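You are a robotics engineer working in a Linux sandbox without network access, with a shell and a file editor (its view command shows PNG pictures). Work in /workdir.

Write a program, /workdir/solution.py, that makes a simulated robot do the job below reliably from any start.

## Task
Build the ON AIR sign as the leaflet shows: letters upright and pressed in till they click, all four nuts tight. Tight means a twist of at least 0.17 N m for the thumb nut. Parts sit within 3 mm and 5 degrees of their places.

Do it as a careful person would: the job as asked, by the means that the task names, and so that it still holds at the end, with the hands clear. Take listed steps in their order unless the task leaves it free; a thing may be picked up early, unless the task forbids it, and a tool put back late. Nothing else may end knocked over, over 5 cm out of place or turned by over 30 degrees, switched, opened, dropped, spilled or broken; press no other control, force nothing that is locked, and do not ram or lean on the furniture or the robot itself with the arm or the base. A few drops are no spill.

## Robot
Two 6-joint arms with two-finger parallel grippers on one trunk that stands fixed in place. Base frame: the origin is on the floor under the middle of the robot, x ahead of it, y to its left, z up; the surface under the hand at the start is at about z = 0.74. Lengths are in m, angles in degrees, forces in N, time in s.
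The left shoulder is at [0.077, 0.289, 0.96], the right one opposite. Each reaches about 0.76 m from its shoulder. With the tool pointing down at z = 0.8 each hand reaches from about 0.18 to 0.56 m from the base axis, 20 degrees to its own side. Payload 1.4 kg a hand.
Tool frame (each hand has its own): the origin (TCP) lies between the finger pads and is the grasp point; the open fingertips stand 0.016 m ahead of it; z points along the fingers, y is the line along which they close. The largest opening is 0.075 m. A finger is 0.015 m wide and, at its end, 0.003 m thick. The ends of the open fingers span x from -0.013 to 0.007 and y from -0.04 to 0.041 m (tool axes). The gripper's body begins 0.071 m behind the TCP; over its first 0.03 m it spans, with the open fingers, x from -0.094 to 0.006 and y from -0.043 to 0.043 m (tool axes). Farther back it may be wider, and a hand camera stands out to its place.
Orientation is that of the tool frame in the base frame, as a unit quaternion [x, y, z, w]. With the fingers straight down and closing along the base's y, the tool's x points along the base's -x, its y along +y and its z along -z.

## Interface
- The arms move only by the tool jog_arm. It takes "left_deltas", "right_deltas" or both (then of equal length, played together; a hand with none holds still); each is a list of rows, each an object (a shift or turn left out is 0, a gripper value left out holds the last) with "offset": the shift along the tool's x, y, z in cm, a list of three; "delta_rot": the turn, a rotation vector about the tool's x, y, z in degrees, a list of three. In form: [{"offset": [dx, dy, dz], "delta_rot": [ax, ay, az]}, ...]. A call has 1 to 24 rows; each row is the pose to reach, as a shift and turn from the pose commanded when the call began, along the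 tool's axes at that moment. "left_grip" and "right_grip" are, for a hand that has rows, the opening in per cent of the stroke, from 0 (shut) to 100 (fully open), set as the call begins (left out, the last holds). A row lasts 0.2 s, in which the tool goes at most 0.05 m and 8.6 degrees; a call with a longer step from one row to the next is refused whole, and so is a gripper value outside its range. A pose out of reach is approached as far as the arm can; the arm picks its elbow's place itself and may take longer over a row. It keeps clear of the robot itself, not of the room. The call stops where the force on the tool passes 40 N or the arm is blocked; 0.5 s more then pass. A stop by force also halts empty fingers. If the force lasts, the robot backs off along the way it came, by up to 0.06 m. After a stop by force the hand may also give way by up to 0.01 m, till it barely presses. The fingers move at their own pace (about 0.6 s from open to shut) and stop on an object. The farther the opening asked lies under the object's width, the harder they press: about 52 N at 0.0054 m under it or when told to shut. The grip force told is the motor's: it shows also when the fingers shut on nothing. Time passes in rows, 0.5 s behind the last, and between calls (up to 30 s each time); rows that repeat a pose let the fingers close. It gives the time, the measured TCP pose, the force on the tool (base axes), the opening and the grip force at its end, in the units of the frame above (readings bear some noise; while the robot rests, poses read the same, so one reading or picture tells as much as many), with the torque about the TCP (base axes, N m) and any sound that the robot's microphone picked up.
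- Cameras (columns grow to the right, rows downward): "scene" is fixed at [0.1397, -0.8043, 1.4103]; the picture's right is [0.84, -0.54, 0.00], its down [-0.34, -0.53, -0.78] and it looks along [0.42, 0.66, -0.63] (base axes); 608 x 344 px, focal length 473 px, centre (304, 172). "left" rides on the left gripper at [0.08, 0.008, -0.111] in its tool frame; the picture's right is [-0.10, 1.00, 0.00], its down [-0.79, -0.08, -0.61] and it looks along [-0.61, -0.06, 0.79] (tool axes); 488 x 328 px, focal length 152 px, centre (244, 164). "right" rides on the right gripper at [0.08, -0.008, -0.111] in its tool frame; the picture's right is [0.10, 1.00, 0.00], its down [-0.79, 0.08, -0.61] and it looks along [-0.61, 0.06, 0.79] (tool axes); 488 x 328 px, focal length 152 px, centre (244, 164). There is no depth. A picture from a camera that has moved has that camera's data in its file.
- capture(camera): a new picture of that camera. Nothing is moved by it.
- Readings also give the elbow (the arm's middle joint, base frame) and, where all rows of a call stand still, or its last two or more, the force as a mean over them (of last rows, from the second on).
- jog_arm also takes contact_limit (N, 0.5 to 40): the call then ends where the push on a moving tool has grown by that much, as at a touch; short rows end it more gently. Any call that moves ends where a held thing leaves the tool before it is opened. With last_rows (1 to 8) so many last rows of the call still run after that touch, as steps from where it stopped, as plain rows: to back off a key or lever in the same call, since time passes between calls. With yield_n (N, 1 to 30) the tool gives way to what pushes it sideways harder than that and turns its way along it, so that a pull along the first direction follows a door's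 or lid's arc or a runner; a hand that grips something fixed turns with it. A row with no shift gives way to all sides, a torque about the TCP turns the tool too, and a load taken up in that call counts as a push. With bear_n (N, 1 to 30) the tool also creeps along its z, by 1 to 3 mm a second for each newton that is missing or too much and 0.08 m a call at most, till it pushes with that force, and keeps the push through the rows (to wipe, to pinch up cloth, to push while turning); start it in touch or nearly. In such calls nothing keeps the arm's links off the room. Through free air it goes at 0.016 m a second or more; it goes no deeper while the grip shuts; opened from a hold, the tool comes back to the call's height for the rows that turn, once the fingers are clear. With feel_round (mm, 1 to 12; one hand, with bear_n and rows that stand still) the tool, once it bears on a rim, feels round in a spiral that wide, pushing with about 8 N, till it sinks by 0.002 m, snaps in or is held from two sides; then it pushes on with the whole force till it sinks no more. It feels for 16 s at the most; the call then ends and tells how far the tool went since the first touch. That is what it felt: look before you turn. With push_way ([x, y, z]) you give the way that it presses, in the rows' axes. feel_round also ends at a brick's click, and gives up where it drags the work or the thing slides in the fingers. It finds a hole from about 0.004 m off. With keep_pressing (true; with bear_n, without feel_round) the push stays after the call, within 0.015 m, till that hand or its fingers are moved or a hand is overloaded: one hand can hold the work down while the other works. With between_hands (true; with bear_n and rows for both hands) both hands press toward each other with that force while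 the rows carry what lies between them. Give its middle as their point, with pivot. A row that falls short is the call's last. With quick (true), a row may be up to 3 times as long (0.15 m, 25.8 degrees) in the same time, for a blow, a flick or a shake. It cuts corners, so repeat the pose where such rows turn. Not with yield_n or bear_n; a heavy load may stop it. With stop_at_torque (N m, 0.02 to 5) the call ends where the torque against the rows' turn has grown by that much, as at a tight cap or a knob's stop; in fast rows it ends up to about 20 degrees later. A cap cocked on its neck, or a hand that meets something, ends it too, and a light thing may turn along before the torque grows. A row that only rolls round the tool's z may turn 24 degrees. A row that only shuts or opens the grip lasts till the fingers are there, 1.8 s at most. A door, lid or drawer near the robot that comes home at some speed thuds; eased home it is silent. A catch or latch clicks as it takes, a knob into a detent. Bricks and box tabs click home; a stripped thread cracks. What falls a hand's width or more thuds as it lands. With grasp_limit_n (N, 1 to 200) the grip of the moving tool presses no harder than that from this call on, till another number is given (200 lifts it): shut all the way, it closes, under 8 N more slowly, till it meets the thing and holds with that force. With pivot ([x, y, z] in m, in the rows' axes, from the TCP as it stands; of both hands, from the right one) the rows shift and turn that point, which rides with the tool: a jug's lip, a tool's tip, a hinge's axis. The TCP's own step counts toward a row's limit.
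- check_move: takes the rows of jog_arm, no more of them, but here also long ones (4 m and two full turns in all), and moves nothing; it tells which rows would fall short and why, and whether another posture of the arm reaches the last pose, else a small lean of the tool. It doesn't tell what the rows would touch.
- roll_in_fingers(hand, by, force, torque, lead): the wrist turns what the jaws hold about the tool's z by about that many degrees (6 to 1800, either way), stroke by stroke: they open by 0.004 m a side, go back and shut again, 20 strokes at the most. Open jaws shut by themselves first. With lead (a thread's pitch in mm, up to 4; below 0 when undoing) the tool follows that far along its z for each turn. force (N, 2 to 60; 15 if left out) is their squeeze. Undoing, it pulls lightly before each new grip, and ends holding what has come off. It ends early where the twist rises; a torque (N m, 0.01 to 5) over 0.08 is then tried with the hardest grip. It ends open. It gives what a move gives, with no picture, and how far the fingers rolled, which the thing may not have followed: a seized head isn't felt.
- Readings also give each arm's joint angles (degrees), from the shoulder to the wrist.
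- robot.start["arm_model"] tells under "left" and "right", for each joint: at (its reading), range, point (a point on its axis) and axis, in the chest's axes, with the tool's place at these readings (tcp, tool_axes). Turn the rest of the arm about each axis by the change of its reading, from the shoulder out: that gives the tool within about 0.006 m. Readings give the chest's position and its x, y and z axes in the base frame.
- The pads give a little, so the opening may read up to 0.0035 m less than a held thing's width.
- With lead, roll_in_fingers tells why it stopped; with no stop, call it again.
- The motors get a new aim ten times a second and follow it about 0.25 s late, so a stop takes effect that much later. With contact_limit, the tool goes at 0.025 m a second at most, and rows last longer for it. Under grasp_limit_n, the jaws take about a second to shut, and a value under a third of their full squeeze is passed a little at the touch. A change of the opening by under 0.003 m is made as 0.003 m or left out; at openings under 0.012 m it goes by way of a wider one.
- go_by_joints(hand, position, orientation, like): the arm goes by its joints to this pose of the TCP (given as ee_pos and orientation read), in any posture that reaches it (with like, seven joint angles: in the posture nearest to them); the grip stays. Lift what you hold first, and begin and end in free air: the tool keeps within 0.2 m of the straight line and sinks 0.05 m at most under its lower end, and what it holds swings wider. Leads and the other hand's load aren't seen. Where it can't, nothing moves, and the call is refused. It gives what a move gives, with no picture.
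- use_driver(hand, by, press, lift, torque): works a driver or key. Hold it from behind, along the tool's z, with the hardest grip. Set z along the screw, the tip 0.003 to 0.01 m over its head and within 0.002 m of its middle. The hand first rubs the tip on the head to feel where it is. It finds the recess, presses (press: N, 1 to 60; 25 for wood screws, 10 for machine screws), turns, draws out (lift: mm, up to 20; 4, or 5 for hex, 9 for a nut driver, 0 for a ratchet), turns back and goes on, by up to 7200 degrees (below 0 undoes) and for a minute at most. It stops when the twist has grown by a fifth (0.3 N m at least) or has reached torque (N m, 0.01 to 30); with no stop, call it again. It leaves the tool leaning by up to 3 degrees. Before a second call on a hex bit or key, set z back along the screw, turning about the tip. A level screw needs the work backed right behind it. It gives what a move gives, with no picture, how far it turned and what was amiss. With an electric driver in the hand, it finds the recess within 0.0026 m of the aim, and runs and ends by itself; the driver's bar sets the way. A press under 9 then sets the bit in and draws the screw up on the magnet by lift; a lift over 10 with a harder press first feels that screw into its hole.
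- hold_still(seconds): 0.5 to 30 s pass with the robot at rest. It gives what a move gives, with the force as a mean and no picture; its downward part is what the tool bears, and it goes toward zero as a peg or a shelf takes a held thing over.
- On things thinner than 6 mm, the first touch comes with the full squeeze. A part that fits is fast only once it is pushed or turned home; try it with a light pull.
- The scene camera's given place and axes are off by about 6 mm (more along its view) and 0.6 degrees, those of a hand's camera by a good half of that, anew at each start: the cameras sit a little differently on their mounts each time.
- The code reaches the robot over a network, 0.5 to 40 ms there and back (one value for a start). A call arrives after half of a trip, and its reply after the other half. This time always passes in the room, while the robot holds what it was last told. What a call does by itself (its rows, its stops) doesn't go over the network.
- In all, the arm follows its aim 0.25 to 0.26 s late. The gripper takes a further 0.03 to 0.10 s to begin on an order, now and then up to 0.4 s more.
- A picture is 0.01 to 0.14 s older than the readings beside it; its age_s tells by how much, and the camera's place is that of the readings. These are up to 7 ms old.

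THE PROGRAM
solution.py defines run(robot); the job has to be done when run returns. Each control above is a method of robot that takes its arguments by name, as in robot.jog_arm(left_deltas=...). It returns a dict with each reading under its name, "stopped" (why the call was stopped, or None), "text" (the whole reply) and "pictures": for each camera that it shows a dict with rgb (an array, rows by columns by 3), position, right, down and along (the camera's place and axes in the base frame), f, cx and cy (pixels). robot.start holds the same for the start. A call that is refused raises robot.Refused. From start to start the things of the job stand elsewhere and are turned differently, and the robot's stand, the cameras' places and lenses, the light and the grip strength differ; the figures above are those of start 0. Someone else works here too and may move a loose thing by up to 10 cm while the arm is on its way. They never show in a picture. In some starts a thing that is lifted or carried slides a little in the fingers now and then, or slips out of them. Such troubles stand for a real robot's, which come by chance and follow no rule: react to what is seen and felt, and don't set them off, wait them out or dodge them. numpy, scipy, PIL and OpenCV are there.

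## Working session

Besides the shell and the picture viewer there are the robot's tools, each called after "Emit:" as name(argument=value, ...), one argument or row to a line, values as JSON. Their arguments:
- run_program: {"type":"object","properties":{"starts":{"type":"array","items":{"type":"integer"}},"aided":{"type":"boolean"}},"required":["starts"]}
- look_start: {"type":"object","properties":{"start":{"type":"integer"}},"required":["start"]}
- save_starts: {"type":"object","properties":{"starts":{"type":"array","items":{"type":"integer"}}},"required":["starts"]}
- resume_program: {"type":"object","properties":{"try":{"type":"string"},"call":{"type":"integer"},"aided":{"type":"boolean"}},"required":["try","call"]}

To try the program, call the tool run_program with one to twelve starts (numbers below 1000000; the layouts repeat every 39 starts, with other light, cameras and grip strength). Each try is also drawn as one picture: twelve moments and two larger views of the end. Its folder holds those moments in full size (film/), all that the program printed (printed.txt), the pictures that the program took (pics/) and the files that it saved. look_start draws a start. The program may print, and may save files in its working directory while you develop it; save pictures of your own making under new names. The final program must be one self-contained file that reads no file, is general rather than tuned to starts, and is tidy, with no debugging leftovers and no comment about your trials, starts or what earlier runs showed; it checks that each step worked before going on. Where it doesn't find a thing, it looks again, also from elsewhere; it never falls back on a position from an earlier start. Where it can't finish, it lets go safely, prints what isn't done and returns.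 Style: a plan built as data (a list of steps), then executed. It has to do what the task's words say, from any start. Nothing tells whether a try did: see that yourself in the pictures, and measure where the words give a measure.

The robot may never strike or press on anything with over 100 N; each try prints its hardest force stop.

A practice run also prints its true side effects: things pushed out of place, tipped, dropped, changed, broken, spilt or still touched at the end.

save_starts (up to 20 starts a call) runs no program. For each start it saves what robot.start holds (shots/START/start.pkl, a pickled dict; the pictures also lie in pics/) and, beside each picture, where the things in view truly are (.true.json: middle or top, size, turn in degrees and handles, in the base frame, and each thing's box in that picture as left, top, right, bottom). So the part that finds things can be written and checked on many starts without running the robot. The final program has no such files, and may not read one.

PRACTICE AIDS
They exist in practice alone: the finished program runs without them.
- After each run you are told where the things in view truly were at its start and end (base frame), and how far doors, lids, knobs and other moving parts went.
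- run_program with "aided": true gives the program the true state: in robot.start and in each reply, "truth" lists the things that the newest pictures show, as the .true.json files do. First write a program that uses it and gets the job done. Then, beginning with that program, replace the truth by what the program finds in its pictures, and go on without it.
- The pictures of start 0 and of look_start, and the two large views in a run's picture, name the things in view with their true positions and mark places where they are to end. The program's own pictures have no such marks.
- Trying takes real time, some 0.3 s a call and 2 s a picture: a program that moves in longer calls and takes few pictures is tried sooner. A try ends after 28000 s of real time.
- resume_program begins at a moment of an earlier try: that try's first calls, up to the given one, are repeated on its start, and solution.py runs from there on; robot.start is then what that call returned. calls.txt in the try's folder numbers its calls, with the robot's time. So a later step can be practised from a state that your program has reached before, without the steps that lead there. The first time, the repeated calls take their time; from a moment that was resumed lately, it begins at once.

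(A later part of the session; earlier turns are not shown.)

```bash
cd /workdir && cat mont.py; cat hl.sh; cat dev.py | head -120; cat xc.py xr.py | head -80; grep -n "RINGS =" -A6 src/a_geometry.py src/b_vision.py; sed -n 1,12p runs/098_start248/calls.txt | cut -c1-200
```

```text
import sys
from PIL import Image, ImageDraw
def mont(files,out,cols=2,scale=2,crop=None):
    ims=[]
    for f in files:
        im=Image.open(f).convert('RGB')
        if crop: im=im.crop(crop)
        im=im.resize((int(im.width*scale),int(im.height*scale)),Image.BICUBIC); ImageDraw.Draw(im).text((4,4),f.split('/')[-1],fill='yellow'); ims.append(im)
    w=max(i.width for i in ims);h=max(i.height for i in ims)
    W=Image.new('RGB',(w*cols,h*((len(ims)+cols-1)//cols)))
    for i,im in enumerate(ims): W.paste(im,((i%cols)*w,(i//cols)*h))
    W.save(out)
if __name__=='__main__':
    crop=tuple(map(int,sys.argv[4].split(','))) if sys.argv[4]!='-' else None
    mont(sys.argv[5:],sys.argv[1],int(sys.argv[2]),float(sys.argv[3]),crop)
#!/bin/bash
# hl.sh run [width]: high-level log
R=runs/$1; [ -d $R ] || R=$(ls -d runs/$1* | tail -1)
grep -v "^  #\|^ALIGHT\|^STROKE\|^LOOK\|^CHECKP\|^TOUCH\|^RELAY\|^TURNING" $R/log.txt | sed 's/np.float64//g; s/array(//g; s/carry_out //g; s/([0-9.]*s)//; s/\([0-9]\{3\}\)\.[0-9]*/\1/g' | tr -s ' ' | grep -v "^SINK ((-0.005\|^SEE_STRAY_RING \[\]" | cut -c1-${2:-170}
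import pickle,time,os,sys,traceback
np.set_printoptions(precision=2,suppress=True,linewidth=220)
LOG=open('log.txt','w');os.makedirs('ck',exist_ok=True)
def say(*a):
    print(*a,file=LOG,flush=True)
class Spy:
    """counts calls, logs replies"""
    def __init__(s,robot): s.r=robot;s.n=0;s.shots=0;s.hands=None;s.start=robot.start;s.Refused=robot.Refused;s.truth=robot.start.get('truth')
    def __getattr__(s,k):
        if k.startswith('__') or k=='r': raise AttributeError(k)
        f=getattr(s.r,k)
        def g(**kw):
            r=f(**kw);s.n+=1
            if r.get('truth'): s.truth=r['truth']
            t=r['text']
            if k!='capture':
                h=kw.get('hand') or ('left' if 'left_deltas' in kw else 'right')
                o={a:b for a,b in kw.items() if 'deltas' not in a and a not in('hand','push_way')}
                head=' | '.join(l for l in t.split('\n') if not l.startswith(('time_s','left_','right_','chest ','stops so far','left joints allow','right joints allow')))
                say(f'  #{s.n} {r["time_s"]:.1f} {k[:4]} {h[0]} n={len(kw.get(h+"_deltas",[]))}',o or '',1000*np.array(r[h+'_ee_pos']),'F',r.get(h+'_mean force',r[h+'_wrist_force']),'w',r[h+'_gripper_width'],'T',r[h+'_ft_torque'][2],head[:400])
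            else:
                s.shots+=1;say(f'  #{s.n} capture {s.shots}')
                if s.hands: s.hands.truth=s.truth;s.hands.cam=kw['camera'];s.hands.meta={k:v for k,v in r['pictures'][kw['camera']].items() if k!='rgb'};save(s.hands,s.shots,True)
            return r
        return g
def save(h,tag,quiet=False):
    r=h.robot;h.robot=None
    for a in h.arms: a.robot=None
    class P(pickle.Pickler):
        def persistent_id(s,o): return o.__name__ if isinstance(o,type) and globals().get(o.__name__) is o and o.__module__==Hands.__module__ else None
    with open(f'ck/{tag}.pkl','wb') as f: P(f).dump((r.n,h))
    if not quiet: say('CHECKPOINT',tag,r.n)
    h.robot=r
    for a in h.arms: a.robot=r
def restore(robot,path):
    import pickle as pk
    class U(pk.Unpickler):
        def persistent_load(s,n): return globals()[n]
    n,h=U(open(path,'rb')).load();robot.n=n;h.robot=robot
    for a in h.arms: a.robot=robot
    robot.hands=h
    return h
def mm(T): 
    s=as_step(T);return np.r_[1000*s[:3],s[3:]]
NAMES=dict(zip('ONAIR',['red','orange','yellow','green','blue']))|{'sleeve':'spacer','nut':'thumb','case':'sign case','cover':'clear cover'}
def true(robot,kind): return [(t['centre'],t['yaw'],t['tilt'],t['foot_top_z']) for t in robot.truth or [] if t['name'].startswith(NAMES[kind])]
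def traced(cls,name,show):
    f=getattr(cls,name)
    def g(*a,**k):
        t=time.time();r=f(*a,**k)
        try: say(name.upper(),show(r,*a),'(%.1fs)'%(time.time()-t))
        except Exception as e: say(name,'show failed',repr(e))
        return r
    setattr(cls,name,g)
def _way(r,h,part,*a): return (part.kind,place_of(part.pose)[:2],round(float(r[0]),1))+((r[1].name,r[2].pitch,r[2].width,place_of(r[3])[:2]) if r[1] else ())
traced(Hands,'relay_way',_way)
def _look(r,h,arm):
    o=[] if r[1] is h.bench.case else ['case',mm(inverse(h.bench.case)@r[1])[[0,1,2,5]]]
    if arm.load:
        T=arm.tool@arm.load.pose;o+=['held',arm.load.kind,1000*place_of(arm.load.pose),'in case',mm(inverse(r[1])@T)[:3],'lean %.1f'%lean_of(T)]
        tr=true(h.robot,arm.load.kind);tc=true(h.robot,'case')
        if tr and tc:
            C=shift(*tc[0][0][:2],TABLE)@turn(Z,yaw_of(r[1]));t=min(tr,key=lambda t:norm(np.array(t[0])-place_of(T)))
            o+=['true',1000*carry(inverse(C),[*t[0][:2],t[3][0]]),t[2]]
    return ' '.join(map(str,o))
traced(Hands,'look',_look)
traced(Hands,'pick',lambda r,h,arm,part,hold:(arm.name,part.kind,hold.pitch,hold.width,mm(hold.pose@arm.load.pose)))
def _touch(r,d,*a):
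    arm=d.arm;m=inverse(d.goal)@arm.tool;e=1000*(carry(arm.tool,d.points)-carry(d.goal,d.points)).mean(0)
    return '%s %s h %.1f toolxy %s yaw %.1f rock %.1f elbow %.0f'%(arm.name,arm.load and arm.load.kind,1000*r,e[:2]@arm.tool[:2,:2],as_step(m)[5],d.rock,arm.joints[2])
traced(Descent,'touch',_touch)
traced(Descent,'alight',lambda r,d,tol,height=0.0:(r,1000*d.arm.miss(d.pose(height,d.rock),d.points)))
traced(Hands,'lower',lambda r,h,arm,seat,lip:mm(inverse(h.bench.case@seat)@arm.tool@arm.load.pose))
traced(Hands,'drag_way',lambda r,h,part:(part.kind,place_of(part.pose)[:2])+((round(r[0],1),r[1].name,'tilt %.0f'%(180-lean_of(r[2])),1000*r[3][:2]) if len(r)>1 else ()))
traced(Hands,'take',lambda r,h,d,part,pose,hold:(d.arm.name,part.kind,hold.pitch,1000*place_of(pose),'lean %.0f'%lean_of(pose)))
traced(Bench,'see_stray_ring',lambda r,b,*a:[(p.kind,1000*p.middle,'lean %.0f'%lean_of(p.pose),p.sightings) for p in b.loose if p.astray])
traced(Hands,'inspect',lambda r,h,p,v:(p.kind,1000*p.middle,'lean %.0f'%lean_of(p.pose),[(t[0],t[2]) for t in true(h.robot,p.kind) if norm(t[0]-p.middle)<.04]))
traced(Hands,'salvage_way',lambda r,h,p,a:(r[0].name,r[1].pitch,r[1].width))
traced(Hands,'put_down',lambda r,h,a,t:(1000*h.bench.loose[-1].middle,'lean %.0f'%lean_of(h.bench.loose[-1].pose),'tool lean %.0f'%(180-lean_of(t))))
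traced(Descent,'sink',lambda r,d,hs,e:(hs,round(1000*r,1),d.arm.force[2]))
def ctrue(robot):
    c=true(robot,'case');t=true(robot,'cover');st=[(x['centre'],x['yaw'],x['tilt']) for x in robot.truth or [] if x['name']=='cover stand']
    return ('TRUE cover',t[0] if t else '','case',c[0][:2] if c else '', st)
_sc=see_cover
def see_cover(hands,arm,expected):
    r=_sc(hands,arm,expected);say('COVER',arm.name,mm(r),'holes z',1000*(carry(r,HOLES)[:,2]-COVER_SEAT),*ctrue(hands.robot));return r
_tw=taking_way
def taking_way(hands):
    r=_tw(hands);say('COVERWAY',r[0].name,mm(r[1]),r[2]);return r
T0=time.time();_co=carry_out
def carry_out(hands,step):
    i=PLAN.index(step);say('=====STEP',i,step.title,'cpu %.0f'%time.process_time(),'real %.0f'%(time.time()-T0),'sim',max(a.reply['time_s'] for a in hands.arms));hands.step=i;save(hands,f's{i}')
    try: return _co(hands,step)
    except Exception: say(traceback.format_exc());raise
_sbi=Setback.__init__
def _sb(self,*a): _sbi(self,*a);say('SETBACK',*a,'<',' '.join(f.name for f in traceback.extract_stack()[-6:-1]))
Setback.__init__=_sb
_rec=Hands.recover
def _recover(h): save(h,f'r{h.robot.n}');_rec(h);say('RECOVERED',[(p.kind,np.round(1000*place_of(p.pose)[:2]).astype(int).tolist(),p.sightings) for p in h.bench.loose])
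Hands.recover=_recover
_ts=turn_stroke
def turn_stroke(arm,tools,twists,by_feel):
    n=len(twists);r=_ts(arm,tools,twists,by_feel);say('STROKE',len(tools),r,twists[n:],'miss',1000*arm.miss(tools[r]));return r
_run=run
_H=Hands.__init__
def _init(h,robot): _H(h,robot);robot.hands=h
Hands.__init__=_init
def run(robot): _run(Spy(robot))
def go_on(robot,path,step=None,fix=None,until=99,recover=False):
    robot=Spy(robot);h=restore(robot,'/workdir/runs/'+path+'.pkl')
    upgrade(h)
    if fix: fix(h)
    if recover: h.recover()
    for s in PLAN[h.step if step is None else step:until]:
        if not carry_out(h,s): print('FAILED',s.title);break
    h.withdraw()
def upgrade(h):
    b=h.bench.__dict__
    if 'slid' not in b: b.update(slid=np.zeros(3),moved=np.zeros(3),decoys=collections.defaultdict(list),missing=collections.defaultdict(list),surveyed=True)
    for a in h.arms: a.__dict__.setdefault('clamping',False)
_mr=make_room
def make_room(h,t):
    r=_mr(h,t);say('MAKE_ROOM',r,'slid',1000*h.bench.slid,'moved',1000*h.bench.moved,'stand',mm(h.bench.stand),*ctrue(h.robot));return r
src/a_geometry.py:180:RINGS = {"sleeve": Ring(0.009, 0.020, 0.0035), "nut": Ring(0.0123, 0.015, 0.003, 0.004, 0.007)}
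src/a_geometry.py-181-
src/a_geometry.py-182-COVER_THICKNESS = 0.005
src/a_geometry.py-183-COVER_WEIGHT = 2.3
src/a_geometry.py-184-COVER = box_corners((-0.180, -0.054, -COVER_THICKNESS / 2), (0.180, 0.054, COVER_THICKNESS / 2))
src/a_geometry.py-185-PANE = box_corners((-0.1755, -0.0495, COVER_THICKNESS / 2), (0.1755, 0.0495, COVER_THICKNESS / 2))[::2]
src/a_geometry.py-186-BORDER = [box_corners((*low, COVER[0, 2]), (*high, COVER[-1, 2])) * (sign, sign, 1) for sign in (-1, 1)
1 3.0 s jog_arm
2 5.3 s jog_arm
3 6.4 s jog_arm
4 6.4 s capture
5 8.3 s jog_arm
6 8.3 s capture
7 10.7 s jog_arm
8 10.7 s capture
9 12.8 s jog_arm
10 12.8 s capture
11 15.8 s jog_arm
12 15.8 s capture
```

```bash
cd /workdir && sed -n 1,293p src/a_geometry.py | grep -n "" | sed -n 20,175p
```

```text
20:
21:X, Y, Z = 0, 1, 2
22:
23:
24:def turn(axis, degrees):
25:    """The pose (or poses) turned about one of the axes."""
26:    angle = np.radians(degrees)
27:    pose = np.zeros(np.shape(angle) + (4, 4))
28:    i, j = (axis + 1) % 3, (axis + 2) % 3
29:    pose[..., axis, axis] = pose[..., 3, 3] = 1.0
30:    pose[..., i, i] = pose[..., j, j] = np.cos(angle)
31:    pose[..., j, i], pose[..., i, j] = np.sin(angle), -np.sin(angle)
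32:    return pose
33:
34:
35:def shift(x=0.0, y=0.0, z=0.0):
36:    pose = np.eye(4)
37:    pose[:3, 3] = x, y, z
38:    return pose
39:
40:
41:def frame(rotation, position):
42:    pose = shift(*position)
43:    pose[:3, :3] = rotation
44:    return pose
45:
46:
47:def small_motion(step):
48:    """The pose for three shifts followed by a rotation vector in degrees."""
49:    return frame(Rotation.from_rotvec(step[3:], degrees=True).as_matrix(), step[:3])
50:
51:
52:def as_step(pose):
53:    """The inverse of small_motion, for one pose or several."""
54:    rotation = Rotation.from_matrix(pose[..., :3, :3]).as_rotvec(degrees=True)
55:    return np.concatenate([pose[..., :3, 3], rotation], axis=-1)
56:
57:
58:def inverse(pose):
59:    return np.linalg.inv(pose)
60:
61:
62:def carry(pose, points):
63:    """Points given in the frame of a pose (or of several), in the outer frame."""
64:    return np.asarray(points) @ np.swapaxes(pose[..., :3, :3], -1, -2) + (
65:        pose[..., None, :3, 3] if pose.ndim > 2 else pose[:3, 3])
66:
67:
68:def place_of(pose):
69:    return pose[..., :3, 3]
70:
71:
72:def yaw_of(pose):
73:    return np.degrees(np.arctan2(pose[1, 0], pose[0, 0]))
74:
75:
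76:def lean_of(pose):
77:    """How far the z axis of a pose (or of several) leans from the vertical."""
78:    return np.degrees(np.arccos(np.clip(pose[..., 2, 2], -1, 1)))
79:
80:
81:def wrapped(degrees, period=360.0):
82:    return (degrees + period / 2) % period - period / 2
83:
84:
85:def norm(vectors):
86:    return np.linalg.norm(vectors, axis=-1)
87:
88:
89:def flat_gap(a, b):
90:    """The distance between two poses, seen from above."""
91:    return norm(a[..., :2, 3] - b[..., :2, 3])
92:
93:
94:def between(a, b, count):
95:    """Poses in even steps from a (left out) to b."""
96:    step = as_step(inverse(a) @ b)
97:    return np.array([a @ small_motion(step * (i + 1) / count) for i in range(count)])
98:
99:
100:def box_corners(low, high):
101:    return np.array(list(itertools.product(*zip(low, high))), float)
102:
103:
104:def surface_points(corners, spacing=0.012):
105:    """Points over a box."""
106:    axes = [np.linspace(a, b, int((b - a) / spacing) + 2) for a, b in zip(corners[0], corners[-1])]
107:    return np.array(list(itertools.product(*axes)))
108:
109:
110:def circle(radius, z, count=24):
111:    angle = np.linspace(0, 2 * np.pi, count, endpoint=False)
112:    return np.c_[radius * np.cos(angle), radius * np.sin(angle), np.full(count, z)]
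113:
114:
115:def along(line, spacing):
116:    """Points about `spacing` apart on a polyline, and the line's direction at each."""
117:    points, directions = [], []
118:    for a, b in zip(line[:-1], line[1:]):
119:        count = max(1, round(norm(b - a) / spacing))
120:        points.append(a + np.outer((np.arange(count) + 0.5) / count, b - a))
121:        directions.append(np.tile((b - a) / (norm(b - a) + 1e-12), (count, 1)))
122:    return np.vstack(points), np.vstack(directions)
123:
124:
125:# ---------------------------------------------------------------------------------------------
126:# The kit. Each part's origin is under its middle; x runs along the words, y up the letters.
127:# ---------------------------------------------------------------------------------------------
128:
129:TABLE, TABLE_EDGE = 0.74, 0.175
130:CASE_TOP = 0.022
131:CASE = box_corners((-0.180, -0.054, 0.0043), (0.180, 0.054, CASE_TOP))
132:POCKET_FLOOR = 0.018
133:POCKETS = {"O": -0.116, "N": -0.064, "A": 0.012, "I": 0.064, "R": 0.116}
134:PADS = np.array([(x, y, 0.0181) for x in (-0.00836, 0.00836) for y in (-0.0132, 0.0132)])
135:PAD_WIDTH = 0.008
136:STUDS = [(x, y) for x in (-0.162, 0.162) for y in (0.036, -0.036)]
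137:STUD_TOP = 0.057
138:STUD = box_corners((-0.003, -0.003, 0), (0.003, 0.003, STUD_TOP))
139:THREAD_START, THREAD_PITCH = 0.052, 0.001
140:
141:TILE_HEIGHT = 0.014
142:TILE = box_corners((-0.021, -0.026, 0), (0.021, 0.026, TILE_HEIGHT))
143:TUBE_HEIGHT = 0.0169
144:TUBE_WIDTH = 0.0052
145:STROKES_MM = {
146:    "O": [[(12 * np.cos(a), 18 * np.sin(a)) for a in np.linspace(0, 2 * np.pi, 25)]],
147:    "N": [[(-11, -18), (-11, 18), (11, -18), (11, 18)]],
148:    "A": [[(-13, -18), (0, 18), (13, -18)], [(-8.5, -6), (8.5, -6)]],
149:    "I": [[(0, -18), (0, 18)], [(-8, 18), (8, 18)], [(-8, -18), (8, -18)]],
150:    "R": [[(-11, -18), (-11, 18), (2, 18), (8, 15.5), (11, 9), (8, 2), (2, -1), (-11, -1)],
151:          [(-1, -1), (11, -18)]],
152:}
153:STROKES = {letter: [np.c_[np.array(line) / 1000, np.full(len(line), TUBE_HEIGHT)] for line in lines]
154:           for letter, lines in STROKES_MM.items()}
155:SAME_UPSIDE_DOWN = "ONI"
156:LETTER_COLOURS = {"O": (0.95, 0.37, 0.37), "N": (1.05, 0.65, 0.35), "A": (1.12, 1.03, 0.42),
157:                  "I": (0.43, 0.87, 0.52), "R": (0.40, 0.68, 1.09)}
158:BRASS = (1.0, 0.65, 0.15)
159:
160:
161:@dataclass(frozen=True)
162:class Ring:
163:    """A round part with a bore; below `waist` it narrows to the radius of its collar."""
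164:    radius: float
165:    height: float
166:    bore: float
167:    waist: float = 0.0
168:    collar: float = 0.0
169:
170:    @property
171:    def drums(self):
172:        """Its cylinders from the foot up, each as a radius and the heights of both ends."""
173:        return [(self.collar, 0, self.waist)] * (self.waist > 0) + [(self.radius, self.waist, self.height)]
174:
175:    def lowest(self, pose):
```

```bash
cd /workdir && ls runs/098_start248/pics | sed -n '1,12p'; cat runs/098_start248/pics/$(ls runs/098_start248/pics | grep json | sed -n 20p); echo; cat runs/098_start248/printed.txt | head -5; python3 - <<'E'
import json,glob,re
calls=[l.split() for l in open('runs/098_start248/calls.txt')]
caps=[c for c in calls if c[-1]=='capture']
fs=sorted(glob.glob('runs/098_start248/pics/*.json'))
print(len(caps),len(fs))
for f in fs:
    n=int(f.split('/')[-1][:3])
    if 75<n<150:
        j=json.load(open(f))
        print(f.split('/')[-1][:-5],caps[n-1][:2],[round(x,3) for x in j['position']], end=' | ')
E
```

```text
000_left.json
000_left.png
000_right.json
000_right.png
000_scene.json
000_scene.png
005_left.json
005_left.png
007_left.json
007_left.png
010_left.json
010_left.png
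{"position": [0.4145, -0.151, 0.9715], "right": [0.634, 0.773, -0.0239], "down": [0.4945, -0.3815, 0.7809], "along": [0.5946, -0.5069, -0.6241], "f": 152.3, "cx": 244.0, "cy": 164.0, "age_s": 0.033}
Setback (press in the letter N): the N is not where it was
Setback (put a sleeve on stud 1): the sleeve is not on its stud
Setback (put a sleeve on stud 4): no sleeve is to be seen
Setback (put a sleeve on stud 4): there is no place to look from
Setback (put a sleeve on stud 4): the sleeve is not in the fingers
272 275
084_left ['402', '669.7'] [0.539, 0.047, 0.932] | 099_left ['463', '780.9'] [0.422, 0.415, 0.884] | 1000_left ['465', '784.4'] [0.19, 0.387, 1.038] | 1002_left ['465', '784.4'] [0.375, 0.408, 1.017] | 1004_left ['465', '784.4'] [0.46, 0.327, 0.983] | 1006_left ['465', '784.4'] [0.398, 0.167, 0.994] | 1008_left ['465', '784.4'] [0.355, 0.226, 1.027] | 1010_left ['468', '791.1'] [0.243, 0.103, 1.034] | 1013_right ['468', '791.1'] [0.185, -0.391, 1.033] | 1015_right ['468', '791.1'] [0.372, -0.411, 1.013] | 1017_right ['468', '791.1'] [0.457, -0.327, 0.979] | 1019_right ['468', '791.1'] [0.394, -0.162, 0.997] | 101_left ['468', '791.1'] [0.413, 0.358, 0.946] | 1021_right ['476', '802.6'] [0.352, -0.218, 1.025] | 1023_right ['476', '802.6'] [0.235, -0.097, 1.029] | 1026_left ['476', '802.6'] [0.227, 0.411, 0.943] | 1029_left ['476', '802.6'] [0.214, 0.329, 0.808] | 1037_left ['478', '807.2'] [0.211, 0.323, 0.768] | 105_left ['494', '827.8'] [0.188, 0.437, 1.04] | 107_left ['507', '847.4'] [0.379, 0.381, 1.006] | 109_left ['522', '871.5'] [0.457, 0.291, 0.974] | 111_left ['542', '901.8'] [0.433, 0.198, 1.011] | 114_left ['551', '919.6'] [0.379, 0.173, 1.034] | 116_left ['555', '924.4'] [0.318, 0.113, 1.04] | 119_right ['562', '936.0'] [0.183, -0.442, 1.04] | 122_right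 ['568', '943.7'] [0.376, -0.385, 1.005] | 124_right ['572', '950.2'] [0.457, -0.289, 0.978] | 126_right ['577', '979.1'] [0.43, -0.193, 1.01] | 128_right ['581', '983.9'] [0.373, -0.166, 1.034] | 131_right ['588', '997.1'] [0.311, -0.106, 1.035] | 136_left ['598', '1012.5'] [0.371, 0.388, 0.911] | 144_left ['625', '1072.5'] [0.374, 0.387, 0.876] | 146_left ['630', '1080.5'] [0.252, 0.1, 0.894] | 
```

```bash
cd /workdir && cat > cams.py <<'E'
import json,glob,sys
R=sys.argv[1];a,b=int(sys.argv[2]),int(sys.argv[3])
calls={int(l.split()[0]):l.split()[1] for l in open(R+'/calls.txt') if l[0].isdigit()}
for n,f in sorted((int(f.split('/')[-1].split('_')[0]),f) for f in glob.glob(R+'/pics/*.json')):
    if a<=n<=b:
        j=json.load(open(f));print(f.split('/')[-1][:-5],calls.get(n-1),[int(1000*x) for x in j['position']],end=' | ')
E
python3 cams.py runs/098_start248 300 620
```

```text
301_right 509.4 [250, -86, 908] | 308_right 523.7 [253, -86, 871] | 311_right 528.2 [495, -287, 918] | 316_right 538.3 [500, -285, 914] | 323_right 546.7 [485, -291, 911] | 332_right 564.7 [396, -245, 922] | 344_right 583.8 [605, -365, 817] | 353_right 596.8 [604, -364, 776] | 356_right 600.2 [234, -77, 792] | 367_left 615.1 [297, 76, 921] | 374_left 626.6 [298, 77, 884] | 376_left 627.7 [573, 79, 955] | 381_left 635.8 [572, 80, 946] | 388_left 645.9 [571, 86, 952] | 396_left 661.2 [570, 89, 949] | 402_left 669.7 [571, 88, 949] | 408_left 678.9 [571, 89, 950] | 418_left 694.7 [573, 89, 953] | 424_left 719.5 [572, 90, 948] | 432_left 729.9 [585, 80, 960] | 435_left 733.7 [465, 114, 913] | 438_left 743.2 [241, 460, 1038] | 440_left 744.1 [370, 398, 1009] | 442_left 748.4 [478, 313, 960] | 444_left 751.3 [418, 222, 1003] | 446_left 754.3 [448, 210, 1032] | 448_left 757.3 [274, 101, 1035] | 451_right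 762.5 [240, -461, 1037] | 453_right 766.4 [366, -401, 1006] | 455_right 769.4 [476, -309, 964] | 458_right 773.2 [417, -215, 1001] | 460_right 776.9 [446, -202, 1037] | 462_right 779.3 [266, -95, 1030] | 465_right 784.4 [214, -261, 908] | 473_right 798.2 [214, -262, 869] | 475_right 801.1 [278, -33, 888] | 485_left 816.2 [296, 68, 919] | 494_left 827.8 [297, 71, 883] | 497_left 833.2 [574, 80, 956] | 502_left 839.8 [571, 85, 947] | 510_left 850.5 [574, 82, 947] | 512_left 854.7 [466, 108, 947] | 515_right 859.3 [423, -362, 911] | 523_right 871.5 [421, -357, 873] | 526_right 877.6 [382, 128, 953] | 534_right 889.3 [381, 125, 943] | 542_right 901.8 [383, 127, 930] | 545_right 906.2 [450, -353, 899] | 555_right 924.4 [454, -356, 868] | 558_right 927.7 [430, -267, 933] | 571_right 946.9 [429, -267, 949] | 578_right 979.1 [428, -272, 951] | 592_right 1001.9 [423, -274, 924] | 594_left 1004.3 [437, 54, 914] | 599_left 1012.5 [195, 423, 1035] | 601_left 1036.8 [389, 403, 1018] | 603_left 1040.3 [413, 329, 965] | 605_left 1041.0 [414, 143, 1002] | 607_left 1044.9 [420, 142, 1030] | 609_left 1048.9 [280, 77, 1032] | 612_right 1053.5 [187, -428, 1031] | 614_right 1055.2 [382, -405, 1012] | 616_right 1060.6 [411, -331, 965] | 619_right 1065.0 [409, -139, 1006] | 
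```

```bash
cd /workdir && P=runs/098_start248/pics && python3 mont.py m.png 4 2.6 170,70,310,200 $P/374_left.png $P/376_left.png $P/381_left.png $P/388_left.png $P/396_left.png $P/402_left.png $P/408_left.png $P/418_left.png $P/424_left.png $P/432_left.png $P/497_left.png $P/502_left.png $P/510_left.png
```

```text
(no output)
```

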